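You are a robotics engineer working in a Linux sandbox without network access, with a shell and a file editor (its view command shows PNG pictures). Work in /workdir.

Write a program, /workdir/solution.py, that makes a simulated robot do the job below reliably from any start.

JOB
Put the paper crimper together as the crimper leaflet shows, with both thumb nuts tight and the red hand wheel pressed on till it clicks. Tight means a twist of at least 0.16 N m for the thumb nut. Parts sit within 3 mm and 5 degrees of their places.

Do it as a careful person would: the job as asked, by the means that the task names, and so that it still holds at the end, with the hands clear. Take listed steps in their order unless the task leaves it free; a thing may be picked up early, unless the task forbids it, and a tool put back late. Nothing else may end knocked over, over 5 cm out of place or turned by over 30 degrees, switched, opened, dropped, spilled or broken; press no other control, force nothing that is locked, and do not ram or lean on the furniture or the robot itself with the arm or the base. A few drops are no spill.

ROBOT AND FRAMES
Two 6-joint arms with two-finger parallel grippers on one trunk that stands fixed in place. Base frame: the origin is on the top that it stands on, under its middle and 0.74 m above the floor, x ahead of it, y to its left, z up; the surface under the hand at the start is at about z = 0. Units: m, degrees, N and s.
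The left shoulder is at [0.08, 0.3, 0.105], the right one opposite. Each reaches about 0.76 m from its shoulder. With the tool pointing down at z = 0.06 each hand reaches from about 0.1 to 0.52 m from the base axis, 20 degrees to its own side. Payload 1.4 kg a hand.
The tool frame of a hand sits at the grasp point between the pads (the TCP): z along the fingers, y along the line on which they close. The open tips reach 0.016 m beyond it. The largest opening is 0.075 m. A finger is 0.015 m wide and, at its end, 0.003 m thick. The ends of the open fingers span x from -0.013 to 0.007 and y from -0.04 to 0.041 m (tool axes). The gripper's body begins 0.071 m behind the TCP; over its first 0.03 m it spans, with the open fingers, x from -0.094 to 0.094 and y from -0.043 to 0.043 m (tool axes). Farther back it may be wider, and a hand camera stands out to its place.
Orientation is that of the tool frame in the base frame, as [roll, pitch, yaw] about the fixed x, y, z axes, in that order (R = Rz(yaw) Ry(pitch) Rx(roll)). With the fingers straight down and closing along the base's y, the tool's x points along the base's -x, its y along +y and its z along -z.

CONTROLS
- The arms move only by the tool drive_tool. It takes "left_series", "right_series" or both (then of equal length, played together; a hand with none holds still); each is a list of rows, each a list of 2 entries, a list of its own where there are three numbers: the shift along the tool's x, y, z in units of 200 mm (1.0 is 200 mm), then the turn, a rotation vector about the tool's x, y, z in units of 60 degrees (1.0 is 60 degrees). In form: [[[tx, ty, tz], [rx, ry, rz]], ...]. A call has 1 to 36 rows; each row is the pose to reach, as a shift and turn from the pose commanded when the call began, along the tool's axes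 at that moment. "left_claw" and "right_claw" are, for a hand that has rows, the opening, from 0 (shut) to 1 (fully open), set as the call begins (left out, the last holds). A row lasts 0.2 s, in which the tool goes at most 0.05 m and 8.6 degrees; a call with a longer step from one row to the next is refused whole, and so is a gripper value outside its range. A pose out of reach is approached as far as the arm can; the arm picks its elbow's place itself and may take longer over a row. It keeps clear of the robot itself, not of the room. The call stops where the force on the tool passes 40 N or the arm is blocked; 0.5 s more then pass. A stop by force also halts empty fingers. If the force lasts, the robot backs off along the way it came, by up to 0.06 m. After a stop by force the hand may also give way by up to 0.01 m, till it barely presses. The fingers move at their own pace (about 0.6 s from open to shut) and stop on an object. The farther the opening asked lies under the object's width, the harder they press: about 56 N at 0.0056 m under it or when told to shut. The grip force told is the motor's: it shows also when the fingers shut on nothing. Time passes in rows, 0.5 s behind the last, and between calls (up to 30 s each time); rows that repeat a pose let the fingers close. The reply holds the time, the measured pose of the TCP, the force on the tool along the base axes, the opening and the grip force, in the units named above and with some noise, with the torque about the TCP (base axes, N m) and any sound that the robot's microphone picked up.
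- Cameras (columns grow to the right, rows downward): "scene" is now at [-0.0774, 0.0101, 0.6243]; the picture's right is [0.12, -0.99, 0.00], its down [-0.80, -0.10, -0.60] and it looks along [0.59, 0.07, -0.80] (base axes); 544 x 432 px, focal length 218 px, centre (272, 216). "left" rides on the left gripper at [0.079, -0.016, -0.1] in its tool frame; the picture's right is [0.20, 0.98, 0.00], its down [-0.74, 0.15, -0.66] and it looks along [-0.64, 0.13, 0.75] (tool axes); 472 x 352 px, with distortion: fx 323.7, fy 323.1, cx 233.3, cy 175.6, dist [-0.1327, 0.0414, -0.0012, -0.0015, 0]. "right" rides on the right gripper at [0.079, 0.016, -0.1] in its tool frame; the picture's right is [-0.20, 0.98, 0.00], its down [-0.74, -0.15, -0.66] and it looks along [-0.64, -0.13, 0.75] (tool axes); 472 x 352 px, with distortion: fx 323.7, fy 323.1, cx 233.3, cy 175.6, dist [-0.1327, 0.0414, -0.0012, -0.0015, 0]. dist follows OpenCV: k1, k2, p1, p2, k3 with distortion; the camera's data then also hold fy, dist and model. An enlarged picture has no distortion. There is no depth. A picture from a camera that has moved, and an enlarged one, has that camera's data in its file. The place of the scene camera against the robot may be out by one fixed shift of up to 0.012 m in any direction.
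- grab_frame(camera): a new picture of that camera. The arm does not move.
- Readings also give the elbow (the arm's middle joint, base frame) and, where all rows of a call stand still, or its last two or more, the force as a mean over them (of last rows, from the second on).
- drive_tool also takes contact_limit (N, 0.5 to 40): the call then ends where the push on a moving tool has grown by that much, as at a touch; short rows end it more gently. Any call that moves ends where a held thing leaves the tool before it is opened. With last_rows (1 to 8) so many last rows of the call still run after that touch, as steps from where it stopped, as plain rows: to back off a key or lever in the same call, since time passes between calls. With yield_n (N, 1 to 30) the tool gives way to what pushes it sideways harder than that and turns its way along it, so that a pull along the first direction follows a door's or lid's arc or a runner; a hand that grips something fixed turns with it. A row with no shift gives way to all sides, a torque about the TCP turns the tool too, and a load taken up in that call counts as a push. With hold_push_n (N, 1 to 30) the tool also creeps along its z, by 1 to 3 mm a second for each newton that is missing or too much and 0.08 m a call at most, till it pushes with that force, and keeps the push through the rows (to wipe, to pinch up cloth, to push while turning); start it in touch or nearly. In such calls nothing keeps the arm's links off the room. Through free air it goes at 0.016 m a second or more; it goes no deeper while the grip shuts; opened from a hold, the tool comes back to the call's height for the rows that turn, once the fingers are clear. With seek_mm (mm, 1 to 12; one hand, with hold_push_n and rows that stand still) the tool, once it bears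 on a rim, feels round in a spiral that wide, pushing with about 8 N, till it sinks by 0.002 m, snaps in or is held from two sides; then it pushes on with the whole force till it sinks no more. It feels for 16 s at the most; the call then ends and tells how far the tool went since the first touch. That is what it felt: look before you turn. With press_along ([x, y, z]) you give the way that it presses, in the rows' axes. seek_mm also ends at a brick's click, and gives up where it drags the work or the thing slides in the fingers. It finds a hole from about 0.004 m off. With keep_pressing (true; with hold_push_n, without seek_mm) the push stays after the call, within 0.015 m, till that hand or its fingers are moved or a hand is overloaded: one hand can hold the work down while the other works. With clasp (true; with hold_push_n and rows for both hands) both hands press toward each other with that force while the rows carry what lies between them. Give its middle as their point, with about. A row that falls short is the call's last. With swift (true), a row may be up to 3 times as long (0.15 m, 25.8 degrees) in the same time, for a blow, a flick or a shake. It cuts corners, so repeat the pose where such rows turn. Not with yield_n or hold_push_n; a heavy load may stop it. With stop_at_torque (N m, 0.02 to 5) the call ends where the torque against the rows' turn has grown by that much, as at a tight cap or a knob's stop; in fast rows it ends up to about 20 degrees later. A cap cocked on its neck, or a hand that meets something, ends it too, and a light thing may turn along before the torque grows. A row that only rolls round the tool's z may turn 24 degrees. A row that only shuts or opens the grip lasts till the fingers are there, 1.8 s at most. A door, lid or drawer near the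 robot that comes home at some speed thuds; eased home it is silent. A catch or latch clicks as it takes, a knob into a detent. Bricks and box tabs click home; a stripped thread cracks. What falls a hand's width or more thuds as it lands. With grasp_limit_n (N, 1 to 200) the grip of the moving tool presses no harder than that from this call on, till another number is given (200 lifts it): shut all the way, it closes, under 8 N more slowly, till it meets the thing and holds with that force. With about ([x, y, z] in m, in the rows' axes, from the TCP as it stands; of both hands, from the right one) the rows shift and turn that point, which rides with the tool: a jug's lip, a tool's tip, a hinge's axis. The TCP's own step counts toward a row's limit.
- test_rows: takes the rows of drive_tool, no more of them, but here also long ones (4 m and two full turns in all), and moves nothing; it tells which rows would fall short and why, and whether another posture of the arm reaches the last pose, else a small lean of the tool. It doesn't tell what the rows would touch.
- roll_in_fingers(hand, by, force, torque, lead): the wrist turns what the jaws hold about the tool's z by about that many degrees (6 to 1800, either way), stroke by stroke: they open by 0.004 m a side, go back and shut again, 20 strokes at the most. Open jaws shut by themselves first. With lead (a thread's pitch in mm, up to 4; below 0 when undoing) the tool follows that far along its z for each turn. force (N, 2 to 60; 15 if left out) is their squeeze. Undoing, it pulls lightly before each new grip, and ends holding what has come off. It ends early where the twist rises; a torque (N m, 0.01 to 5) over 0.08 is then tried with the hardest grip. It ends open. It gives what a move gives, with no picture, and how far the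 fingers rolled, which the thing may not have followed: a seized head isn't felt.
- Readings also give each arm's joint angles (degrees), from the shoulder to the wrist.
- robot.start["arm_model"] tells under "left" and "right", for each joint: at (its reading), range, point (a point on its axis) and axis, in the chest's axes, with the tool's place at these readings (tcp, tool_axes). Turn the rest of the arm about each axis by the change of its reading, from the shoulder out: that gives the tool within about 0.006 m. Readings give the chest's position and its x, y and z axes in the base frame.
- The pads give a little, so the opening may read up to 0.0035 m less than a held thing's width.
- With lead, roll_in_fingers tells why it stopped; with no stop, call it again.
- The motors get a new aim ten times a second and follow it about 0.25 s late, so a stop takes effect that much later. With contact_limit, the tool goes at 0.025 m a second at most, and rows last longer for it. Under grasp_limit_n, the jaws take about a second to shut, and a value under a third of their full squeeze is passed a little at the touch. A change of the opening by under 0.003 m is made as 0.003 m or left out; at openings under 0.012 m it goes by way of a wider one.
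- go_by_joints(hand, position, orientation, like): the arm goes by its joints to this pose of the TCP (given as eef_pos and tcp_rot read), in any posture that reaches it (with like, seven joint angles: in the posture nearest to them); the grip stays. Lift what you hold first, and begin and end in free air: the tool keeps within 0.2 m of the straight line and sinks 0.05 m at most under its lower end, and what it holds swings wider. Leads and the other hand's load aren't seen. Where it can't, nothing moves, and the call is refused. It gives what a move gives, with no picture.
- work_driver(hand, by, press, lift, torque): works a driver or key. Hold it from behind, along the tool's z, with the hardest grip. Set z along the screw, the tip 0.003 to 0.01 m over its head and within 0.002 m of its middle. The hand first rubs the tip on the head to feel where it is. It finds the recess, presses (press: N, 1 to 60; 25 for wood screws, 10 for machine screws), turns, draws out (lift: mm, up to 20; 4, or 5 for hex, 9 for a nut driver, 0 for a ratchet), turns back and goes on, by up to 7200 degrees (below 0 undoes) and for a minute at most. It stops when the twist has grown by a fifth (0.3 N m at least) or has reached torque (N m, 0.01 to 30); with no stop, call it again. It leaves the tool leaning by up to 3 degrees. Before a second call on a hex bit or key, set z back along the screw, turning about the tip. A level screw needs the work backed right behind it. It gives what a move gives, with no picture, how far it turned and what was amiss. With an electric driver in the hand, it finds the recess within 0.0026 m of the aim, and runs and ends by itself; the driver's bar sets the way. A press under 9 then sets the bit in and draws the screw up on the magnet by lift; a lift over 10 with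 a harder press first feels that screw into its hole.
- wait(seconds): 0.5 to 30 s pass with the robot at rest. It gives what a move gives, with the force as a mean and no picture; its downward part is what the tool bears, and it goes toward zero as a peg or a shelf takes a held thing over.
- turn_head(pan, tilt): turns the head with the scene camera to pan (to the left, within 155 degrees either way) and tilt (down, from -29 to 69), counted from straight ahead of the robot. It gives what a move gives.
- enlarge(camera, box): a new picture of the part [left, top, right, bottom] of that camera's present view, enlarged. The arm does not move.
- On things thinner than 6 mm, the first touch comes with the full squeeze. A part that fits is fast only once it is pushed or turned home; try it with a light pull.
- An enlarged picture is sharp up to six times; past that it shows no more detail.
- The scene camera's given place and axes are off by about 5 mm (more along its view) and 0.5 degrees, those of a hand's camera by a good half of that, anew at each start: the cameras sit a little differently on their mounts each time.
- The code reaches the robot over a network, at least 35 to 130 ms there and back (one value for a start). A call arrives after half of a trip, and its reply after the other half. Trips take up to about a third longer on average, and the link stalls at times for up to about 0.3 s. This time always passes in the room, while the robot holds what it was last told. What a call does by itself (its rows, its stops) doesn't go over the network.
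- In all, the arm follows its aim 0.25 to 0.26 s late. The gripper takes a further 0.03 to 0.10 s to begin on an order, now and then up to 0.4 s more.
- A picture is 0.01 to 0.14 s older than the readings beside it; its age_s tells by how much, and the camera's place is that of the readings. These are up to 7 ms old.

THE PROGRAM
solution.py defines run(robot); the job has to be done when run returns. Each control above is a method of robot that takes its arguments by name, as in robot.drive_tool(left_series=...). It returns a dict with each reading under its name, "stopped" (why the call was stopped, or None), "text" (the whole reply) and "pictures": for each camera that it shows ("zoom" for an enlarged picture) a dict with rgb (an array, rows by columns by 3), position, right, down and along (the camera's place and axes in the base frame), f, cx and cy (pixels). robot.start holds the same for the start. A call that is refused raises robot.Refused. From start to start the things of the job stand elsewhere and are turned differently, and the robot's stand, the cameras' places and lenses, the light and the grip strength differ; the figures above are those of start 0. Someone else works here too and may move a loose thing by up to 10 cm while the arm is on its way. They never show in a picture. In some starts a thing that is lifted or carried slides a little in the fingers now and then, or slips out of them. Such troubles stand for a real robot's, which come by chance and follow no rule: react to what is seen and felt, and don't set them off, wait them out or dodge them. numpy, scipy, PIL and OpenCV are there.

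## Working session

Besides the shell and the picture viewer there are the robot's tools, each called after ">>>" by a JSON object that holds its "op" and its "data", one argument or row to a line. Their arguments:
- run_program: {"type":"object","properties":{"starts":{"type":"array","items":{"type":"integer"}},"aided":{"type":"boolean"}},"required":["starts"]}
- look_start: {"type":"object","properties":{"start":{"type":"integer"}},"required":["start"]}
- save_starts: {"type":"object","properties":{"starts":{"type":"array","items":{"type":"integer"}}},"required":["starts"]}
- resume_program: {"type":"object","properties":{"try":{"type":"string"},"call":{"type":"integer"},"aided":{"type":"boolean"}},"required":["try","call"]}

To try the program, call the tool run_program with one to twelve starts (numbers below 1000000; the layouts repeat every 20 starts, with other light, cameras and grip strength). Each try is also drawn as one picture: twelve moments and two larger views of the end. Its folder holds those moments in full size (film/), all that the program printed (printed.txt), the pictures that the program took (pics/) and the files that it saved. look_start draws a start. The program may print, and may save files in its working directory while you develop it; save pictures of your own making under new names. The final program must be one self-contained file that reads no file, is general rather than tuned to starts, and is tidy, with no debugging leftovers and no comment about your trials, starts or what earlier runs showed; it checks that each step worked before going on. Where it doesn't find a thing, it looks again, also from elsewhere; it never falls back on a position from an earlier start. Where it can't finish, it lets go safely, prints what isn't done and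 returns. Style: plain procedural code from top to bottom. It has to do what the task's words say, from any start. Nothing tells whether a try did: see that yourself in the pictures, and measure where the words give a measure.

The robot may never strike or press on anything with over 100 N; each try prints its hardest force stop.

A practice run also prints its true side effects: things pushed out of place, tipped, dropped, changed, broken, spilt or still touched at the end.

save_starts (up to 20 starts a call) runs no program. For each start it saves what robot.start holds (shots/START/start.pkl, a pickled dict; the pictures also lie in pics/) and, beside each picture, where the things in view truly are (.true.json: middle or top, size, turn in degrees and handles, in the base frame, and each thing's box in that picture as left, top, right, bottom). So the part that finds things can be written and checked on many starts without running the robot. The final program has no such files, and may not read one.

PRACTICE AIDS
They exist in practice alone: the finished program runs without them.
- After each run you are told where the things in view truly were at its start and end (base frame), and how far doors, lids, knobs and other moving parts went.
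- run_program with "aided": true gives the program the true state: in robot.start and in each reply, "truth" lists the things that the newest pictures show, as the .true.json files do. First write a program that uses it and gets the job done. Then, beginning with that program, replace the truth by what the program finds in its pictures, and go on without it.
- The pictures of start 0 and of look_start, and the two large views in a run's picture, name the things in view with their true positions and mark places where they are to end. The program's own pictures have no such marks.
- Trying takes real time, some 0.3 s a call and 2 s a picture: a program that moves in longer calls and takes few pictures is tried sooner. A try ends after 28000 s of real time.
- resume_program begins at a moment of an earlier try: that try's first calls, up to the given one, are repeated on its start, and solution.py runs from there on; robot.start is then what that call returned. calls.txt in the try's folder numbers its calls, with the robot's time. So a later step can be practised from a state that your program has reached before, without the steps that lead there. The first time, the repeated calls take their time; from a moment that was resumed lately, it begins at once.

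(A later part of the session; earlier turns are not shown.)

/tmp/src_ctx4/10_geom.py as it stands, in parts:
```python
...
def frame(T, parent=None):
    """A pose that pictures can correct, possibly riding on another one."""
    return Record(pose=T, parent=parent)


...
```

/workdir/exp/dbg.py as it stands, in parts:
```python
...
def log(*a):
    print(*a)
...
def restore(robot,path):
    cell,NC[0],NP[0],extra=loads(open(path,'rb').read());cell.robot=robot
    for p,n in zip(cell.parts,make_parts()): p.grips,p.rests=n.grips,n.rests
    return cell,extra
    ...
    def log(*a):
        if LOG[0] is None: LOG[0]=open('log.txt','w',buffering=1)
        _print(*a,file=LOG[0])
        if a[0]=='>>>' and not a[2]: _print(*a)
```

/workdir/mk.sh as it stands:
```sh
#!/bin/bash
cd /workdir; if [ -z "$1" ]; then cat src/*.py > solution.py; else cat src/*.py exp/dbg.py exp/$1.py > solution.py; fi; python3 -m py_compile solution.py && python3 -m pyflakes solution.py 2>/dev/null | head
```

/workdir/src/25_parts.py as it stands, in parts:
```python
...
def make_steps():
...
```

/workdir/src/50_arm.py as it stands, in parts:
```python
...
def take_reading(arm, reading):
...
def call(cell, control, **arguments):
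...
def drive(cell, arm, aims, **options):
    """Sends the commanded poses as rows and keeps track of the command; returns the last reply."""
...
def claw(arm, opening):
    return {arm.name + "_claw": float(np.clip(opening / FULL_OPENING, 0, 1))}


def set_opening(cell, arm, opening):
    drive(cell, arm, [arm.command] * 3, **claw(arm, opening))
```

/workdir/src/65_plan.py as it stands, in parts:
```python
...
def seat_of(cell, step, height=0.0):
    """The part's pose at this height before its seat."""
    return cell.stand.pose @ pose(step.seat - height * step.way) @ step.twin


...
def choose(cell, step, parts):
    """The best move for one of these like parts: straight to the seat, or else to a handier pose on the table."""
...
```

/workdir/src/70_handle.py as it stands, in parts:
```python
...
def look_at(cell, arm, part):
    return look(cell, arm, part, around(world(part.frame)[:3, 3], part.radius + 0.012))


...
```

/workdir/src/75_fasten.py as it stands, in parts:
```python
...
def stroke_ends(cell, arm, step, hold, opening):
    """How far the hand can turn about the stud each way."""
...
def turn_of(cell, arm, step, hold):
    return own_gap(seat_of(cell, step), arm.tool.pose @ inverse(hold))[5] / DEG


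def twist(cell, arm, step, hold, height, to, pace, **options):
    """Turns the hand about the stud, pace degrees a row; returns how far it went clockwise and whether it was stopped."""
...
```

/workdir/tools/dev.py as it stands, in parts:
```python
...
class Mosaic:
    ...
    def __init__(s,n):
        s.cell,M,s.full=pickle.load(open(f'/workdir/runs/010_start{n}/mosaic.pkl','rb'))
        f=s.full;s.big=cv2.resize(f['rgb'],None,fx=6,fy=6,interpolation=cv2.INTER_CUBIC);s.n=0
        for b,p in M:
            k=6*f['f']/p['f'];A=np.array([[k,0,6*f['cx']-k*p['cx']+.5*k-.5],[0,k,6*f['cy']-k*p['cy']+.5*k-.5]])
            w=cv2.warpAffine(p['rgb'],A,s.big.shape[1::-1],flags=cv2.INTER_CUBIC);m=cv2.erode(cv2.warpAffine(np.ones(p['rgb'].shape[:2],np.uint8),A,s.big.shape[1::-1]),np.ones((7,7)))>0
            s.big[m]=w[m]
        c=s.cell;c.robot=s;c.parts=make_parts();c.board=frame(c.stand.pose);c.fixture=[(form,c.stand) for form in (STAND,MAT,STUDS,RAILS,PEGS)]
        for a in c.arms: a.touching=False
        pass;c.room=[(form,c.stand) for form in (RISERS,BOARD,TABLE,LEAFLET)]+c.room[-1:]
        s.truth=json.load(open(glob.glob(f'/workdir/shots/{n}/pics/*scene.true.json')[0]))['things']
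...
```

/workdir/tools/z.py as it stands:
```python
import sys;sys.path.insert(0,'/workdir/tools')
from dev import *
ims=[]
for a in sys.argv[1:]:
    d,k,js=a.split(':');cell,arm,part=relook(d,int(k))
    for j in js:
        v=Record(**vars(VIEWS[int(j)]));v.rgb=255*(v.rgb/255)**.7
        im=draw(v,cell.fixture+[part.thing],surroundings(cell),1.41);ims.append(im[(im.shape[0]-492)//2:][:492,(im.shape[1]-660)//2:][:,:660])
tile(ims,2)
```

View /workdir/view/a.png

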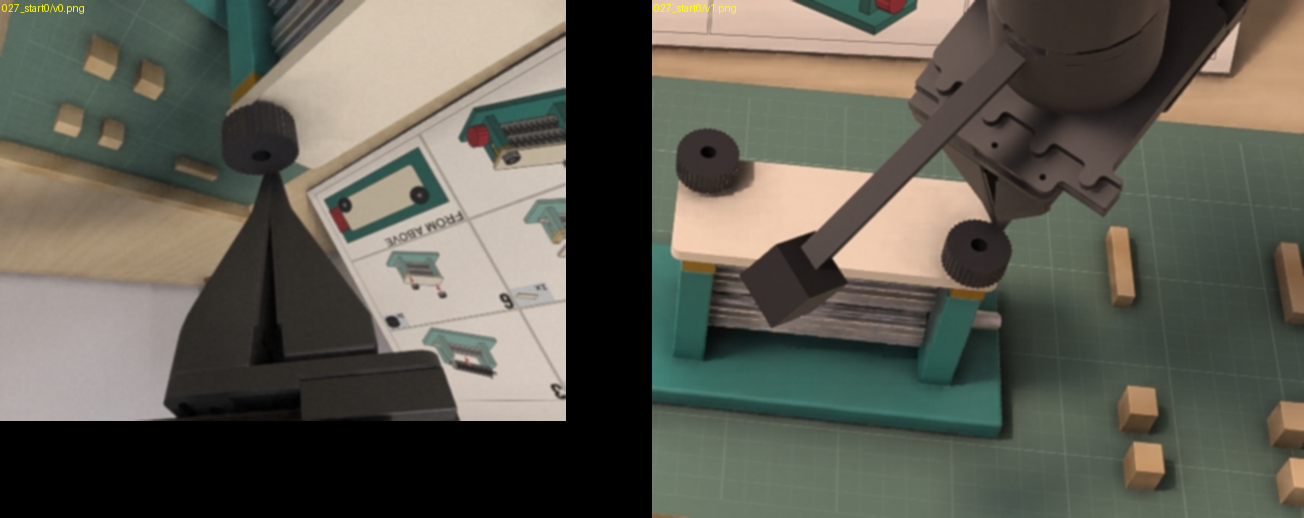

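```bash
cd /workdir; grep -v '^   [ns]' runs/026_start1/log.txt | awk '/kept s0/,/kept s2/' | grep -B3 -E 'check_seat' | cut -c1-200 | head -60; grep -E '^>>>|insert|choose' runs/026_start1/log.txt | cut -c1-150
```

```text
 L12 c124 drivi ok sup 0.85/81 0.85/81 0.87/110 0.84/704 dT [-0.1 0.2 0.1 0.1 0.1 -0.0] dP [-0.0 -0.5 -0.2 -0.4 -0.0 -0.1] at [0.4 -0.2 45.5 -0.4 -0.2 0.2]
> insert c124 True cpu6
 L13 c129 drivi ok sup 0.89/105 0.91/105 0.95/153 0.94/764 dT [1.3 0.9 0.0 -0.0 -0.1 0.2] dP [-1.8 0.0 3.3 2.6 -0.0 1.0] at [-2.0 0.1 48.9 2.6 -0.0 0.9]
> check_seat c129 False cpu1
--
 L21 c186 drivi ok sup 0.83/60 0.83/60 0.94/100 0.87/642 dT [-0.6 0.1 -0.0 -0.3 0.2 -0.1] dP [0.3 -0.5 -0.1 -0.4 0.0 -0.1] at [0.4 -0.2 45.8 -0.7 0.1 0.0]
> insert c186 True cpu3
 L22 c191 drivi ok sup 0.86/101 0.85/101 0.96/149 0.94/800 dT [0.8 0.2 -0.5 0.2 -0.1 -0.0] dP [-1.6 -0.3 2.9 1.9 -0.0 1.2] at [-1.6 -0.3 48.5 1.9 -0.0 1.2]
> check_seat c191 False cpu1
--
 L28 c230 drivi ok sup 0.86/56 0.86/56 0.92/101 0.86/678 dT [-0.4 0.0 -0.1 -0.3 0.1 -0.1] dP [0.0 -0.5 -0.3 -0.4 -0.0 -0.2] at [0.2 -0.5 45.6 -0.7 0.1 -0.2]
> insert c230 True cpu2
 L29 c235 drivi ok sup 0.83/100 0.84/100 0.97/150 0.93/812 dT [0.4 0.4 -0.5 0.2 -0.1 -0.0] dP [-1.3 -0.4 3.0 2.0 0.0 1.0] at [-1.3 -0.4 48.6 2.0 0.0 1.0]
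> check_seat c235 False cpu1
--
 L35 c277 drivi ok sup 0.91/60 0.91/60 0.94/88 0.85/648 dT [-0.2 -0.4 -0.2 -0.3 0.2 -0.1] dP [0.2 -0.4 -0.5 -0.2 -0.0 0.0] at [0.0 -0.8 45.3 -0.3 0.2 0.0]
> insert c277 True cpu2
 L36 c282 drivi ok sup 0.89/102 0.89/102 0.98/151 0.94/782 dT [0.3 0.9 -0.3 0.1 0.0 0.2] dP [0.8 -1.3 -0.2 0.4 0.1 -0.1] at [0.8 -1.3 45.4 0.4 0.1 -0.1]
> check_seat c282 True cpu1
--
 L46 c341 idler ok sup 0.83/101 0.81/98 0.94/71 0.83/672 dT [1.5 1.1 0.2 0.0 0.1 0.2] dP [1.1 0.3 -1.0 -0.5 0.0 -0.9] at [-0.5 0.9 72.1 0.1 -0.8 179.4]
> insert c341 True cpu5
 L47 c346 idler ok sup 0.87/99 0.86/99 0.94/106 0.91/692 dT [0.1 0.2 0.8 -0.0 -0.0 0.0] dP [1.5 2.1 -0.5 -1.3 0.1 0.7] at [-1.6 -2.1 72.1 0.1 2.1 -179.3]
> check_seat c346 False cpu1
--
 L115 c950 idler ok sup 0.91/95 0.92/90 0.82/74 0.87/693 dT [0.6 0.8 0.5 0.1 -0.1 0.1] dP [-0.2 0.1 -0.2 0.2 0.0 0.3] at [0.4 0.7 72.8 -0.3 0.0 -179.6]
> insert c950 True cpu4
 L116 c955 idler ok sup 0.69/104 0.69/104 0.98/104 0.91/729 dT [-0.4 0.2 0.6 0.0 0.1 -0.0] dP [1.4 -0.7 1.9 -1.3 0.1 0.5] at [-1.4 0.7 74.5 0.1 2.0 -179.5]
> check_seat c955 True cpu1
> choose c34 driving roller direct left c2.6 w27 -90/25>-90/25 op 16 16 from [-42 200 25 -0 0 0] cpu0
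> insert c124 True cpu6
> choose c131 driving roller direct left c3.2 w27 -89/22>-90/25 op 16 16 from [-2 0 49 3 -0 1] cpu0
> insert c186 True cpu3
> choose c193 driving roller direct left c3.2 w27 -89/23>-90/25 op 16 16 from [-2 -0 48 2 -0 1] cpu0
> insert c230 True cpu2
> choose c237 driving roller direct left c3.2 w27 -89/23>-90/25 op 16 16 from [-1 -0 49 2 0 1] cpu0
> insert c277 True cpu2
>>> driving roller True c282 real 470
> choose c284 idler roller direct left c2.8 w27 -90/25>-90/25 op 16 16 from [21 196 24 0 -0 -0] cpu0
> insert c341 True cpu5
> choose c348 idler roller direct left c3.2 w27 -90/24>-90/25 op 16 16 from [-2 -2 72 0 2 -179] cpu0
> insert c887 False cpu45
> choose c908 idler roller direct left c2.4 w27 -29/23>-90/25 op 16 16 from [-172 139 17 -1 2 -119] cpu0
> insert c950 True cpu4
>>> idler roller True c955 real 1636
> choose c957 left pressure block direct left c3.4 w14 -87/15>-0/15 op 16 16 from [-83 -131 29 0 -0 93] cpu1
> insert c989 True cpu2
>>> left pressure block True c994 real 91
> choose c996 right pressure block stage[-11 200 30 0 -0 0] right c10.9 w14 47/17>-0/55 op 11 16 from [6 -115 28 -16 36 45] cpu12
> choose c1038 right pressure block direct left c4.1 w14 -0/30>1/30 op 16 16 from [-4 202 29 -0 -0 -2] cpu0
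> insert c1076 True cpu4
>>> right pressure block True c1081 real 213
> choose c1084 bridge plate direct right c2.9 w50 90/20>90/20 op 16 16 from [57 -186 23 -0 -0 -0] cpu0
> insert c1137 True cpu5
>>> bridge plate True c1142 real 139
> choose c1144 left thumb nut direct left c3.3 w26 -75/20>-30/20 op 16 16 from [88 -8 17 0 -0 0] cpu2
> insert c1182 True cpu4
>>> left thumb nut True c1232 real 664
> choose c1234 right thumb nut direct right c3.1 w26 30/20>60/20 op 16 16 from [123 -119 17 0 -0 0] cpu0
> insert c1261 True cpu2
> choose c1325 right thumb nut stage[-11 140 23 0 -127 -127] left c11.8 w26 -81/20>-90/20 op 16 16 from [128 268 31 10 -122 -122] cpu75
> choose c1337 right thumb nut stage[-71 200 18 11 -0 0] left c10.2 w26 -83/55>90/-24 op 11 16 from [127 268 32 8 -123 -123] cpu20
> choose c1350 right thumb nut NONE cpu0
> choose c1355 right thumb nut stage[-11 140 23 0 -127 -127] left c11.8 w26 -81/20>-90/20 op 16 16 from [128 268 31 10 -122 -122] cpu80
> choose c1368 right thumb nut stage[-11 140 23 29 111 111] left c12.4 w26 99/10>60/10 op 16 16 from [128 268 31 10 -122 -122] cpu81
> choose c1383 right thumb nut NONE cpu0
> choose c1387 right thumb nut stage[-71 200 18 11 -0 0] left c6.2 w26 91/-12>-90/44 op 16 16 from [-24 264 33 -1 -98 -148] cpu41
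> choose c1401 right thumb nut stage[-71 200 18 11 -0 0] left c6.2 w26 92/-12>-90/44 op 16 16 from [-23 264 33 -0 -98 -148] cpu33
> choose c1415 right thumb nut stage[-71 200 18 11 -0 0] left c6.3 w26 91/-14>-90/44 op 16 16 from [-28 264 32 -1 -101 -147] cpu34
> choose c1430 right thumb nut NONE cpu0
> choose c1434 right thumb nut stage[-71 200 18 11 -0 0] left c6.2 w26 91/-12>-90/44 op 16 16 from [-28 264 32 -0 -99 -149] cpu33
> choose c1449 right thumb nut NONE cpu0
> choose c1453 right thumb nut stage[-71 200 18 11 -0 0] left c6.3 w26 -90/38>90/-19 op 16 16 from [-29 264 31 -2 -100 -149] cpu36
> choose c1467 right thumb nut stage[-11 140 23 29 111 111] left c12.5 w26 99/10>60/10 op 16 16 from [128 268 31 10 -123 -123] cpu49
> choose c1482 right thumb nut stage[-11 140 23 29 111 111] left c12.5 w26 99/10>60/10 op 16 16 from [128 268 31 10 -122 -122] cpu51
>>> right thumb nut False c1491 real 1693
```

```bash
cd /workdir; awk '/choose c348/,/choose c908/' runs/026_start1/log.txt | cut -c1-170 | head -48; echo ...; awk '/choose c1234/,/choose c1325/' runs/026_start1/log.txt | grep -v '^   n' | tail -32 | cut -c1-180;  awk '/kept s5/,/kept s6/' runs/026_start1/log.txt | grep -v '^   n' | tail -14 | cut -c1-180
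```

```text
> choose c348 idler roller direct left c3.2 w27 -90/24>-90/25 op 16 16 from [-2 -2 72 0 2 -179] cpu0
 L48 c352 idler ok sup 0.82/103 0.81/103 0.92/100 0.91/738 dT [-0.2 -0.1 0.2 0.0 0.1 0.0] dP [0.1 -0.0 0.8 -0.5 0.2 0.1] at [-1.7 -2.1 72.9 0.4 2.9 -179.2]
   s [-1.8 2.1 -29.4] short [-1.0 -1.3 -2.4 0.5 0.3 -0.2] F [-2 3 -2] w 42.6
 L49 c356 idler ok sup 0.77/121 0.76/121 0.89/81 0.82/794 dT [-0.2 -0.1 -0.0 0.0 0.0 -0.0] dP [0.2 0.2 1.1 -2.6 -0.0 1.3] at [-1.9 -2.3 74.0 0.4 7.0 -177.7]
   s [-1.1 -1.8 -15.1] short [-0.6 1.9 -1.9 0.4 0.2 0.1] F [1 -1 -1] w 42.6
 L50 c360 idler ok sup 0.85/125 0.86/125 0.77/63 0.78/768 dT [-0.1 -0.2 0.0 0.0 0.0 -0.0] dP [-1.6 0.1 0.9 -0.2 0.1 2.5] at [-0.2 -2.4 75.0 0.6 7.1 -175.2]
   n [2.1 1.1 0.3 -1.1 0.5 -2.4] got [1.9 0.8 -0.4 -0.8 0.6 -1.8] dq [-0.1 -0.0 0.1 -0.1 1.0 1.8]
   s [0.0 0.0 40.0] short [0.0 0.2 4.7 -0.4 -0.1 0.7] F [-2 1 -3] w 26.5
> take c363 True cpu3
 L51 c368 idler ok sup 0.77/140 0.76/142 0.77/156 0.79/967 dT [-0.2 -3.4 0.2 0.3 0.3 -0.1] dP [-1.1 2.9 -2.6 3.9 -0.0 -0.2] at [53.6 -93.9 101.5 -13.3 -9.0 -25.9]
   s [-49.0 90.7 8.6] short [-29.9 64.9 4.4 12.7 5.9 24.8] F [1 -1 -4] w 26.5
   n [-57.3 44.9 21.4 12.7 5.9 24.8] got [9.8 -0.9 10.9 0.5 -2.4 -0.5] dq [0.1 0.1 -2.6 0.6 1.8 -0.1]
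   n [-66.9 45.4 13.0 12.7 8.5 25.0] got [0.7 3.1 1.3 1.6 -0.6 -0.6] dq [0.6 -0.0 -0.1 0.4 1.8 -0.0]
   n [-68.0 41.9 11.3 11.2 9.5 25.4] got [-1.1 -2.0 -0.4 -0.6 0.5 -0.1] dq [-0.0 0.2 -0.3 0.2 -0.9 -0.3]
   n [-67.1 43.6 11.6 11.7 8.9 25.7] got [-0.0 -0.7 -0.0 -0.2 -0.1 0.1] dq [-0.1 -0.2 0.3 -0.3 -0.2 0.2]
   n [-67.0 44.4 11.9 11.9 8.9 25.6] got [0.3 -0.2 0.2 -0.1 -0.1 0.1] dq [0.1 -0.1 0.0 -0.1 -0.0 0.1]
   n [-67.1 44.8 11.9 12.0 9.0 25.5] got [0.3 -0.2 0.3 -0.0 -0.1 -0.0] dq [-0.0 -0.0 -0.1 -0.0 0.0 -0.0]
 L52 c378 idler ok sup 0.81/133 0.80/133 0.97/156 0.72/1010 dT [-0.9 -0.2 -0.4 0.0 0.2 -0.0] dP [0.2 -5.5 0.7 1.0 0.0 0.1] at [38.3 -74.8 120.3 -11.1 -9.1 -25.4]
   s [-36.4 72.7 -9.3] short [-25.2 55.5 3.1 11.0 4.8 23.9] F [0 -1 -2] w 26.5
   n [-46.4 40.5 14.1 10.9 4.8 23.9] got [5.9 1.6 6.0 0.8 -1.6 -0.3] dq [-0.0 -0.0 -1.3 0.3 1.7 0.0]
   n [-52.2 38.8 9.0 10.5 6.5 24.0] got [-1.8 2.4 0.3 0.6 0.4 0.0] dq [-0.0 0.0 -0.0 0.7 0.4 0.1]
   n [-50.5 36.5 8.0 9.8 6.3 24.0] got [0.5 -0.2 0.0 -0.0 -0.1 -0.0] dq [-0.0 0.0 -0.1 -0.0 -0.2 0.0]
   n [-50.9 36.7 8.1 9.8 6.3 24.0] got [1.6 -2.1 -0.3 -0.6 -0.3 0.0] dq [0.0 0.0 -0.0 -0.5 -0.4 -0.0]
   n [-52.5 38.8 9.0 10.5 6.5 24.0] got [-1.2 0.6 0.6 0.2 0.3 0.0] dq [0.0 0.1 -0.2 0.5 0.0 -0.0]
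   n [-51.4 38.2 8.1 10.2 6.3 24.0] got [0.2 -0.1 0.1 -0.0 -0.0 -0.0] dq [-0.0 0.1 -0.1 0.1 -0.0 -0.0]
 L53 c388 idler ok sup 0.94/128 0.89/133 0.97/160 0.67/803 dT [1.4 1.1 0.1 -0.1 0.0 0.2] dP [-0.2 -0.3 -0.6 0.7 0.0 -0.0] at [32.6 -55.5 114.2 -9.6 -6.4 -23.7]
   s [-31.3 53.9 -3.2] short [-23.8 50.8 3.9 10.1 4.5 23.5] F [-0 1 -4] w 26.5
   n [-42.7 37.1 13.1 10.0 4.5 23.5] got [6.7 0.6 8.9 0.5 -1.7 -0.2] dq [-0.1 0.0 -2.1 0.8 1.4 -0.0]
   n [-49.4 36.3 5.3 9.9 6.3 23.6] got [0.1 0.1 -0.0 0.0 -0.1 -0.0] dq [0.1 -0.1 0.1 -0.1 0.0 0.0]
   n [-49.5 36.3 5.4 9.9 6.4 23.6] got [-0.2 0.0 -0.0 0.0 0.1 -0.2] dq [-0.1 0.0 -0.1 0.1 -0.2 -0.3]
   n [-49.4 36.1 5.3 9.9 6.3 23.8] got [0.2 0.1 -0.0 -0.0 -0.1 0.1] dq [-0.0 -0.1 0.1 -0.1 -0.0 0.3]
   n [-49.5 36.1 5.4 9.9 6.4 23.6] got [-0.2 -0.3 -0.0 -0.1 0.1 0.1] dq [-0.0 0.1 -0.1 0.1 -0.1 0.0]
   n [-49.3 36.5 5.4 10.0 6.3 23.6] got [0.1 0.1 0.0 -0.0 -0.0 0.0] dq [-0.0 -0.0 0.0 -0.0 -0.0 -0.0]
 L54 c398 idler ok sup 0.92/128 0.88/133 0.96/162 0.69/770 dT [0.1 0.1 0.1 -0.1 0.1 0.1] dP [0.0 -0.0 -0.0 -0.0 0.0 0.1] at [30.6 -52.9 116.6 -10.1 -6.2 -23.5]
   s [-29.4 51.1 -5.5] short [-22.4 46.9 3.8 9.7 3.8 23.3] F [1 -1 -2] w 26.5
   n [-39.8 34.4 11.5 9.7 3.8 23.3] got [6.3 -0.5 5.2 0.2 -1.6 -0.2] dq [-0.0 -0.0 -1.1 -0.2 1.2 0.2]
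   n [-46.1 34.7 7.5 9.8 5.5 23.4] got [-0.0 -0.0 0.2 0.0 -0.0 0.0] dq [0.0 0.0 -0.1 0.1 0.0 0.1]
   n [-46.1 34.8 7.3 9.8 5.5 23.4] got [0.0 -0.0 -0.0 0.0 -0.0 0.0] dq [0.0 0.0 -0.0 0.0 0.0 0.0]
   n [-46.1 34.8 7.3 9.8 5.5 23.3] got [0.0 0.0 0.0 0.0 0.0 0.0] dq [0.0 0.0 0.0 0.0 0.0 0.0]
   n [-46.1 34.8 7.3 9.8 5.5 23.3] got [0.2 -0.0 0.2 -0.0 -0.1 -0.0] dq [0.1 -0.1 0.1 -0.1 0.0 -0.1]
   n [-46.3 34.8 7.2 9.8 5.6 23.4] got [-0.3 0.1 0.1 0.0 0.1 0.0] dq [-0.0 0.0 -0.0 0.1 -0.0 -0.1]
 L55 c408 idler ok sup 0.89/129 0.85/134 0.97/161 0.69/740 dT [0.7 0.4 0.0 0.1 -0.1 -0.1] dP [-0.0 -0.0 -0.0 -0.0 -0.0 0.1] at [29.2 -50.1 113.4 -9.7 -5.6 -23.3]
   s [-28.1 48.3 -2.3] short [-24.0 48.3 0.5 10.2 4.4 23.2] F [3 -4 1] w 26.5
   n [-42.1 35.6 9.2 10.1 4.4 23.2] got [-0.2 0.0 -0.1 1.5 -0.6 -1.0] dq [0.7 0.1 -0.2 0.2 2.0 -0.1]
   n [-42.4 35.1 8.9 8.8 5.4 24.0] got [0.9 1.2 0.4 0.4 -0.3 -0.1] dq [-0.1 -0.1 0.0 -0.1 0.5 -0.0]
   n [-43.2 33.8 8.5 8.4 5.8 24.1] got [0.6 -0.2 0.2 0.0 -0.1 -0.0] dq [-0.0 0.1 -0.2 0.0 0.0 0.0]
   n [-43.8 34.0 8.3 8.5 5.9 24.1] got [0.2 -0.1 0.1 -0.1 -0.1 -0.0] dq [-0.1 -0.1 0.2 -0.2 -0.0 -0.1]
   n [-44.0 34.1 8.4 8.6 6.0 24.1] got [-0.7 0.3 1.0 0.0 0.1 0.0] dq [0.0 -0.1 -0.0 0.2 -0.0 0.1]
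...
> twist c1284 h2.1 to -84 went 153.3  M[-0.05 0.11 0.07] F[1 2 1] w24.7 cpu0
> twist c1285 h2.0 to 70 went -153.6  M[-0.06 0.02 -0.07] F[-2 -1 -1] w41.7 cpu0
> twist c1286 h1.7 to -84 went 153.9  M[-0.09 0.05 0.07] F[1 -1 -0] w24.7 cpu0
> twist c1287 h1.6 to 70 went -153.8  M[-0.03 0.02 -0.04] F[0 1 -1] w41.7 cpu0
> twist c1288 h1.3 to -84 went 153.6  M[-0.09 0.15 0.12] F[1 -0 -1] w24.4 cpu0
> twist c1289 h1.1 to 70 went -153.8  M[-0.02 0.03 -0.04] F[-1 -0 -1] w42.4 cpu0
> twist c1290 h0.8 to -84 went 153.5  M[0.01 0.05 0.04] F[-0 -2 1] w24.2 cpu0
> twist c1291 h0.7 to 70 went -153.2  M[0.00 0.03 0.00] F[-1 -1 1] w42.3 cpu0
 L170 c1294 thumb ok sup 0.91/108 0.82/108 0.91/10 0.90/309 dT [0.5 -0.3 0.5 0.1 0.0 -0.2] dP [0.1 0.3 -0.2 0.1 -0.3 0.3] at [-17.3 -54.7 117.5 0.2 -0.2 60.3]
> twist c1295 h0.2 to -84 went 153.2  M[0.01 0.09 0.05] F[2 2 1] w24.1 cpu0
> twist c1296 h0.0 to 70 went -153.7  M[-0.02 -0.07 -0.01] F[-2 -1 -2] w42.1 cpu0
> twist c1297 h-0.3 to -84 went 153.6  M[-0.21 0.01 0.09] F[2 -0 0] w24.2 cpu0
> twist c1298 h0.0 to 70 went -153.5  M[-0.03 0.03 -0.04] F[1 2 1] w42.3 cpu0
> twist c1299 h-0.3 to -84 went 152.6  M[-0.03 0.16 0.25] F[-1 0 -0] w24.7 cpu0
> twist c1300 h0.0 to 70 went -152.7  M[0.03 0.02 -0.03] F[0 1 0] w41.7 cpu0
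> twist c1301 h-0.3 to -84 went 152.5  M[-0.05 0.06 0.21] F[-1 -2 -0] w24.7 cpu0
> twist c1302 h0.0 to 70 went -152.4  M[-0.03 -0.05 0.02] F[-0 -0 -2] w41.7 cpu0
 L171 c1305 thumb ok sup 0.95/108 0.94/108 0.98/7 0.90/308 dT [-0.2 0.2 0.3 0.1 0.1 -0.0] dP [-0.1 0.2 -0.7 0.4 -0.1 0.2] at [-17.2 -54.9 116.3 0.4 0.2 60.2]
   ! 1306 drive_tool stopped in row 12 (right hand): the torque grew by the amount asked; the commanded pose is now the measured one []
> twist c1306 h-1.0 to -84 went 20.3 STOP M[-0.03 0.08 -0.35] F[-5 -3 0] w24.3 cpu0
> twist c1307 h0.0 to 47 went -0.8  M[0.12 -0.11 0.09] F[-3 -2 -0] w24.1 cpu0
> is_tight c1307 True cpu0
> twist c1308 h0.0 to 51 went -3.1  M[0.07 -0.06 0.01] F[-6 -5 -4] w42.1 cpu0
 L172 c1311 thumb ok sup 0.72/108 0.74/108 0.88/25 0.78/285 dT [-0.3 0.3 0.4 0.1 -0.1 0.2] dP [-0.0 -0.2 -1.9 -2.0 2.3 -0.1] at [-16.9 -55.1 115.1 -3.0 1.0 59.9]
> screw c1311 True cpu4
   s [0.0 0.0 28.0] short [-0.5 -0.0 0.6 0.8 -0.5 -2.3] F [-1 -1 -2] w 42.1
 L173 c1316 thumb FAIL sup 0.26/109 0.42/109 0.98/82 0.85/256 dT [0.0 0.0 0.0 0.0 0.0 0.0] dP [0.0 0.0 0.0 0.0 0.0 0.0] at [-17.0 -55.0 117.0 -0.0 -0.0 60.0]
   s [0.0 0.0 15.0] short [-0.2 0.4 0.2 0.4 -0.1 -2.3] F [-5 -4 -5] w 42.1
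 L174 c1320 thumb FAIL sup 0.27/108 0.45/108 0.98/104 0.86/234 dT [0.0 0.0 0.0 0.0 0.0 0.0] dP [0.0 0.0 0.0 0.0 0.0 0.0] at [-17.0 -55.0 117.0 -0.0 -0.0 60.0]
> check_seat c1320 False cpu2
> search c1325 thumb nut True [128 268 31 10 -122 -122] cpu2
> choose c1325 right thumb nut stage[-11 140 23 0 -127 -127] left c11.8 w26 -81/20>-90/20 op 16 16 from [128 268 31 10 -122 -122] cpu75
> twist c1220 h-0.3 to -84 went 152.7  M[0.16 0.14 0.25] F[-3 0 -1] w24.1 cpu0
> twist c1221 h0.0 to 70 went -152.5  M[0.04 0.06 -0.02] F[1 -1 1] w42.1 cpu0
   ! 1222 drive_tool stopped in row 9 (left hand): the torque grew by the amount asked; the commanded pose is now the measured one []
> twist c1222 h-0.3 to -84 went 4.6 STOP M[0.12 -0.06 -0.27] F[-5 6 -0] w24.3 cpu0
> twist c1223 h0.0 to 62 went -0.3  M[0.05 0.03 0.13] F[-3 3 -0] w24.1 cpu0
> is_tight c1223 True cpu0
> twist c1224 h0.0 to 66 went -2.2  M[-0.06 -0.03 0.00] F[-3 2 -3] w42.1 cpu0
 L160 c1227 thumb ok sup 0.96/108 0.94/108 0.99/84 0.87/129 dT [0.5 -0.2 0.6 -0.2 -0.1 0.1] dP [-0.4 -0.5 -0.6 -0.1 0.5 -0.0] at [16.4 54.8 116.4 0.0 0.5 -30.0]
> screw c1227 True cpu4
   s [0.0 0.0 28.0] short [0.6 0.2 -0.2 -0.2 -0.2 -1.0] F [-2 3 -3] w 42.1
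 L161 c1232 thumb ok sup 0.93/109 0.95/109 1.00/107 0.91/123 dT [0.3 -0.2 0.7 -0.2 -0.1 0.1] dP [-0.6 -0.4 -0.5 -0.1 0.4 -0.1] at [16.3 55.0 116.5 -0.0 0.4 -30.1]
> check_seat c1232 True cpu0
>>> left thumb nut True c1232 real 664
== kept s6 at call 1232
```

```bash
cd /workdir; cat > exp/e16.py <<'EOF'
def run(robot):
    s=robot.start
    cell,extra=restore(robot,'/workdir/runs/026_start0/s6.pkl')
    step=make_steps()[6]
    way=choose(cell,step,[p for p in cell.parts if p.name==step.name and not p.placed])
    for arm in cell.arms: take_reading(arm,s);arm.command=arm.reading
    arm,nut,hold,opening=way.arm,way.part,way.grip.pose,way.put.opening
    step.part,step.twin=nut,way.put.twin
    nut.frame.pose=seat_of(cell,step)
    set_opening(cell,arm,opening)
    def yaw():
        r=call(cell,'grab_frame',camera='scene');t=r['truth'];t=t['things'] if isinstance(t,dict) else t
        if isinstance(t,dict): t=t['scene']
        n=[x for x in t if 'nut' in str(x.get('name',x))];n=min(n,key=lambda x:x['middle'][1])
        return n
    print(str(call(cell,'grab_frame',camera='scene')['truth'])[:600])
    top,bottom=stroke_ends(cell,arm,step,hold,opening)
    twist(cell,arm,step,hold,0,60,8);look_at(cell,arm,nut);twist(cell,arm,step,hold,0,60,8)
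    def show():
        n=yaw();log('      truth',{k:n[k] for k in n if k in('middle','turn','turn_deg','yaw','turned')},'grip',LAST[0].get('right_grip_force'))
    print(yaw());show()
    def grip(n): arm.touching=True;drive(cell,arm,[arm.command]*6,grasp_limit_n=n,**claw(arm,0));log('grip',n,LAST[0]['right_grip_force'],arm.opening)
    def tw(by,pace=3): twist(cell,arm,step,hold,0,turn_of(cell,arm,step,hold)-by,pace);show()
    grip(35)
    for by in (3,3,5,10,10,-10,-10,-20): tw(by)
    set_opening(cell,arm,opening);arm.touching=False;twist(cell,arm,step,hold,0,-40,8);grip(35)
    for by in (-40,-60,30,20,20,10,10,10,10,10): tw(by)
    set_opening(cell,arm,opening);show()
EOF
./mk.sh e16
```

```text
(no output)
```

>>> {"op": "resume_program", "data": {
  "try": "026_start0",
  "call": 532,
  "aided": true
}}

```text
start 0: the program crashed; ended at 1015 s after 8 calls; force stops 0; side effects: none; picture: runs/028_start0/film.png
truly, at the start (base frame, m): driving roller middle [0.265, 0.14, 0.024], turned 10.0 degrees; idler roller middle [0.327, 0.146, 0.024], turned -5.0 degrees; pressure block middle [0.225, -0.196, 0.023], turned -56.0 degrees; pressure block middle [0.231, -0.116, 0.023], turned 3.0 degrees; bridge plate middle [0.363, -0.236, 0.023], turned -90.0 degrees; thumb nut middle [0.446, -0.154, 0.017], turned -83.0 degrees; thumb nut middle [0.392, -0.035, 0.017], turned -144.0 degrees; hand wheel middle [0.404, 0.136, 0.03], turned -180.0 degrees; crimper project board middle [0.337, -0.05, 0.014], turned -90.0 degrees; crimper stand middle [0.305, -0.05, 0.064], turned -90.0 degrees; crimper leaflet middle [0.589, -0.053, 0.133], turned -87.0 degrees; purple scrapbook album middle [0.617, 0.525, 0.048], turned -95.0 degrees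; grey scrapbook album middle [0.617, 0.525, 0.016], turned -87.0 degrees; red twine spool middle [0.677, -0.58, 0.04], turned 90.0 degrees; green twine spool middle [0.637, -0.66, 0.04], turned 90.0 degrees
truly, at the end (base frame, m): driving roller middle [0.305, -0.06, 0.046], turned 0.0 degrees; idler roller middle [0.305, -0.05, 0.073], turned 180.0 degrees; pressure block middle [0.305, -0.106, 0.091], turned -90.0 degrees; pressure block middle [0.305, 0.004, 0.091], turned -90.0 degrees; bridge plate middle [0.305, -0.05, 0.107], turned -90.0 degrees; thumb nut middle [0.322, 0.005, 0.117], turned -50.0 degrees; thumb nut middle [0.288, -0.105, 0.117], turned 146.0 degrees; hand wheel middle [0.404, 0.136, 0.03], turned -180.0 degrees; crimper stand middle [0.305, -0.05, 0.064], turned -90.0 degrees; crimper project board middle [0.337, -0.05, 0.014], turned -90.0 degrees; crimper leaflet middle [0.589, -0.053, 0.133], turned -87.0 degrees; purple scrapbook album middle [0.617, 0.525, 0.048], turned -95.0 degrees; grey scrapbook album middle [0.617, 0.525, 0.016], turned -87.0 degrees
[{'name': 'driving roller', 'centre': [0.305, -0.06, 0.046], 'size': [0.027, 0.027, 0.142], 'yaw': 0.0, 'tilt': 90, 'foot_top_z': [0.03, 0.062]}, {'name': 'idler roller', 'centre': [0.305, -0.05, 0.073], 'size': [0.027, 0.027, 0.122], 'yaw': 180.0, 'tilt': 90, 'foot_top_z': [0.059, 0.088]}, {'name': 'pressure block', 'centre': [0.305, -0.106, 0.091], 'size': [0.014, 0.046, 0.025], 'yaw': -90.0, 'tilt': 0, 'foot_top_z': [0.079, 0.104]}, {'name': 'bridge plate', 'centre': [0.305, -0.05, 0.107], 'size': [0.132, 0.05, 0.006], 'yaw': -90.0, 'tilt': 0, 'foot_top_z': [0.104, 0.11]}, {'name': 'thumb n
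Traceback (most recent call last):
  File "solution.py", line 1743, in run
    print(yaw());show()
          ~~~^^
  File "solution.py", line 1736, in yaw
    n=[x for x in t if 'nut' in str(x.get('name',x))];n=min(n,key=lambda x:x['middle'][1])
                                                        ~~~^^^^^^^^^^^^^^^^^^^^^^^^^^^^^^^
  File "solution.py", line 1736, in <lambda>
    n=[x for x in t if 'nut' in str(x.get('name',x))];n=min(n,key=lambda x:x['middle'][1])
                                                                           ~^^^^^^^^^^
KeyError: 'middle'
```

```bash
cd /workdir; sed -i "s/x\['middle'\]/x['centre']/; s/('middle','turn','turn_deg','yaw','turned')/('centre','yaw','tilt')/" exp/e16.py; sed -i "/print(str(call/d" exp/e16.py; ./mk.sh e16
```

```text
(no output)
```

>>> {"op": "resume_program", "data": {
  "try": "026_start0",
  "call": 532,
  "aided": true
}}

```text
start 0: the program ran to its end; ended at 1074 s after 50 calls; force stops 0; side effects: none; picture: runs/029_start0/film.png
truly, at the start (base frame, m): driving roller middle [0.265, 0.14, 0.024], turned 10.0 degrees; idler roller middle [0.327, 0.146, 0.024], turned -5.0 degrees; pressure block middle [0.225, -0.196, 0.023], turned -56.0 degrees; pressure block middle [0.231, -0.116, 0.023], turned 3.0 degrees; bridge plate middle [0.363, -0.236, 0.023], turned -90.0 degrees; thumb nut middle [0.446, -0.154, 0.017], turned -83.0 degrees; thumb nut middle [0.392, -0.035, 0.017], turned -144.0 degrees; hand wheel middle [0.404, 0.136, 0.03], turned -180.0 degrees; crimper project board middle [0.337, -0.05, 0.014], turned -90.0 degrees; crimper stand middle [0.305, -0.05, 0.064], turned -90.0 degrees; crimper leaflet middle [0.589, -0.053, 0.133], turned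 -87.0 degrees; purple scrapbook album middle [0.617, 0.525, 0.048], turned -95.0 degrees; grey scrapbook album middle [0.617, 0.525, 0.016], turned -87.0 degrees; red twine spool middle [0.677, -0.58, 0.04], turned 90.0 degrees; green twine spool middle [0.637, -0.66, 0.04], turned 90.0 degrees
truly, at the end (base frame, m): driving roller middle [0.304, -0.06, 0.046], turned 0.0 degrees; idler roller middle [0.305, -0.05, 0.073], turned 180.0 degrees; pressure block middle [0.305, -0.106, 0.091], turned -90.0 degrees; pressure block middle [0.305, 0.004, 0.091], turned -90.0 degrees; bridge plate middle [0.305, -0.05, 0.107], turned -91.0 degrees; thumb nut middle [0.322, 0.005, 0.117], turned -50.0 degrees; thumb nut middle [0.287, -0.105, 0.117], turned 144.0 degrees; hand wheel middle [0.404, 0.136, 0.03], turned -180.0 degrees; crimper stand middle [0.305, -0.05, 0.064], turned -90.0 degrees; crimper project board middle [0.337, -0.05, 0.014], turned -90.0 degrees; crimper leaflet middle [0.589, -0.053, 0.133], turned -87.0 degrees; purple scrapbook album middle [0.617, 0.525, 0.048], turned -95.0 degrees; grey scrapbook album middle [0.617, 0.525, 0.016], turned -87.0 degrees
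{'name': 'thumb nut', 'centre': [0.288, -0.105, 0.117], 'size': [0.026, 0.026, 0.014], 'yaw': 146.0, 'tilt': 0, 'foot_top_z': [0.11, 0.124]}
```

```bash
cd /workdir; cut -c1-150 runs/029_start0/log.txt | paste - - | sed 's/cpu0//; s/> twist//' | cut -c1-220; cat runs/029_start0/printed.txt | cut -c1-500
```

```text
> choose c439 right thumb nut direct right c3.0 w26 75/20>45/20 op 16 16 from [86 15 17 0 -0 -0] cpu1	> stroke_ends c440 [np.int64(85), np.int64(-90)] 
 c441 h0.0 to 60 went -141.0  M[-0.05 0.02 -0.02] F[1 0 -0] w41.7 	 L64 c444 thumb ok sup 0.94/108 0.92/108 0.85/26 0.84/280 dT [0.2 -0.2 0.7 0.1 -0.1 -0.0] dP [-0.1 0.8 -0.5 0.2 -0.2 0.0] at [-17.2 -54.5 116.5 0.3 -0
 c445 h0.0 to 60 went -0.4  M[-0.04 -0.02 -0.03] F[1 1 -0] w41.7 	      truth {'centre': [0.288, -0.105, 0.117], 'yaw': 146.0, 'tilt': 0} grip None
grip 35 33.2 0.0241	 c449 h0.0 to 57 went 1.5  M[0.12 0.00 0.21] F[0 -1 -0] w24.1 
      truth {'centre': [0.288, -0.105, 0.117], 'yaw': 146.0, 'tilt': 0} grip None	 c451 h0.0 to 55 went 1.3  M[-0.10 -0.02 0.31] F[2 0 1] w24.1 
      truth {'centre': [0.288, -0.105, 0.117], 'yaw': 145.0, 'tilt': 0} grip None	 c453 h0.0 to 52 went 2.7  M[0.04 -0.02 0.35] F[1 -1 2] w24.1 
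      truth {'centre': [0.288, -0.105, 0.117], 'yaw': 145.0, 'tilt': 0} grip None	 c455 h0.0 to 44 went 7.8  M[-0.05 0.18 0.35] F[3 1 2] w24.4 
      truth {'centre': [0.288, -0.105, 0.117], 'yaw': 144.0, 'tilt': 0} grip None	 c457 h0.0 to 37 went 8.1  M[-0.12 0.36 0.27] F[2 -1 0] w24.8 
      truth {'centre': [0.288, -0.105, 0.117], 'yaw': 144.0, 'tilt': 0} grip None	 c459 h0.0 to 48 went -9.2  M[-0.01 0.25 -0.18] F[-1 -1 0] w24.4 
      truth {'centre': [0.288, -0.105, 0.117], 'yaw': 144.0, 'tilt': 0} grip None	 c461 h0.0 to 58 went -8.4  M[-0.05 0.08 -0.25] F[-1 1 0] w24.0 
      truth {'centre': [0.288, -0.105, 0.117], 'yaw': 145.0, 'tilt': 0} grip None	 c463 h0.0 to 76 went -18.5  M[-0.19 0.01 -0.30] F[-3 1 -1] w24.1 
      truth {'centre': [0.288, -0.105, 0.117], 'yaw': 157.0, 'tilt': 0} grip None	 c466 h0.0 to -40 went 114.8  M[0.08 0.01 0.03] F[-0 -0 -0] w42.1 
grip 35 34.0 0.0248	 c468 h0.0 to 0 went -38.9  M[0.17 0.10 -0.06] F[1 1 1] w24.1 
      truth {'centre': [0.288, -0.105, 0.117], 'yaw': -180.0, 'tilt': 0} grip None	 c470 h0.0 to 59 went -59.9  M[0.09 -0.12 0.01] F[0 0 -0] w24.1 
      truth {'centre': [0.288, -0.105, 0.117], 'yaw': -120.0, 'tilt': 0} grip None	 c472 h0.0 to 29 went 29.8  M[0.06 0.00 0.04] F[-0 -1 -0] w24.1 
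      truth {'centre': [0.288, -0.105, 0.117], 'yaw': -150.0, 'tilt': 0} grip None	 c474 h0.0 to 10 went 19.7  M[0.15 0.00 0.09] F[0 -0 0] w24.1 
      truth {'centre': [0.288, -0.105, 0.117], 'yaw': -169.0, 'tilt': 0} grip None	 c476 h0.0 to -10 went 18.7  M[-0.02 0.07 0.20] F[-1 -1 0] w24.1 
      truth {'centre': [0.288, -0.105, 0.117], 'yaw': 172.0, 'tilt': 0} grip None	 c478 h0.0 to -19 went 8.7  M[0.33 0.11 0.29] F[0 -4 -0] w24.1 
      truth {'centre': [0.288, -0.105, 0.117], 'yaw': 164.0, 'tilt': 0} grip None	 c480 h0.0 to -28 went 8.1  M[0.29 0.02 0.40] F[1 -2 -0] w24.1 
      truth {'centre': [0.288, -0.105, 0.117], 'yaw': 156.0, 'tilt': 0} grip None	 c482 h0.0 to -36 went 7.5  M[-0.27 0.07 0.43] F[2 -0 -0] w24.1 
      truth {'centre': [0.288, -0.105, 0.117], 'yaw': 150.0, 'tilt': 0} grip None	 c484 h0.0 to -43 went 7.0  M[0.29 0.13 0.52] F[1 -2 -0] w24.4 
      truth {'centre': [0.288, -0.105, 0.117], 'yaw': 145.0, 'tilt': 0} grip None	 c486 h0.0 to -50 went 8.2  M[0.11 -0.04 0.30] F[-0 -3 0] w24.8 
      truth {'centre': [0.287, -0.105, 0.117], 'yaw': 144.0, 'tilt': 0} grip None	      truth {'centre': [0.287, -0.105, 0.117], 'yaw': 144.0, 'tilt': 0} grip None
{'name': 'thumb nut', 'centre': [0.288, -0.105, 0.117], 'size': [0.026, 0.026, 0.014], 'yaw': 146.0, 'tilt': 0, 'foot_top_z': [0.11, 0.124]}
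```

```bash
cd /workdir; sed -i 's/c=s.cell;c.robot=s;/c=s.cell;c.robot=s;c.clicks=0;/' tools/dev.py; python3 tools/z.py 026_start1:172:1 026_start1:173:012
```

```text
_start1 172 thumb ok 0.73/108 0.73/108 0.88/26 0.78/285 dT [-0.3 0.3 0.4 0.1 -0.0 0.2] dP [-0.0 -0.2 -2.0 -2.2 2.3 -0.1] at [-16.9 -55.1 115.0 -3.2 0.9 59.9]
_start1 173 thumb FAIL 0.28/109 0.41/109 0.98/82 0.85/256 dT [0.0 0.0 0.0 0.0 0.0 0.0] dP [0.0 0.0 0.0 0.0 0.0 0.0] at [-17.0 -55.0 117.0 -0.0 -0.0 60.0]
```

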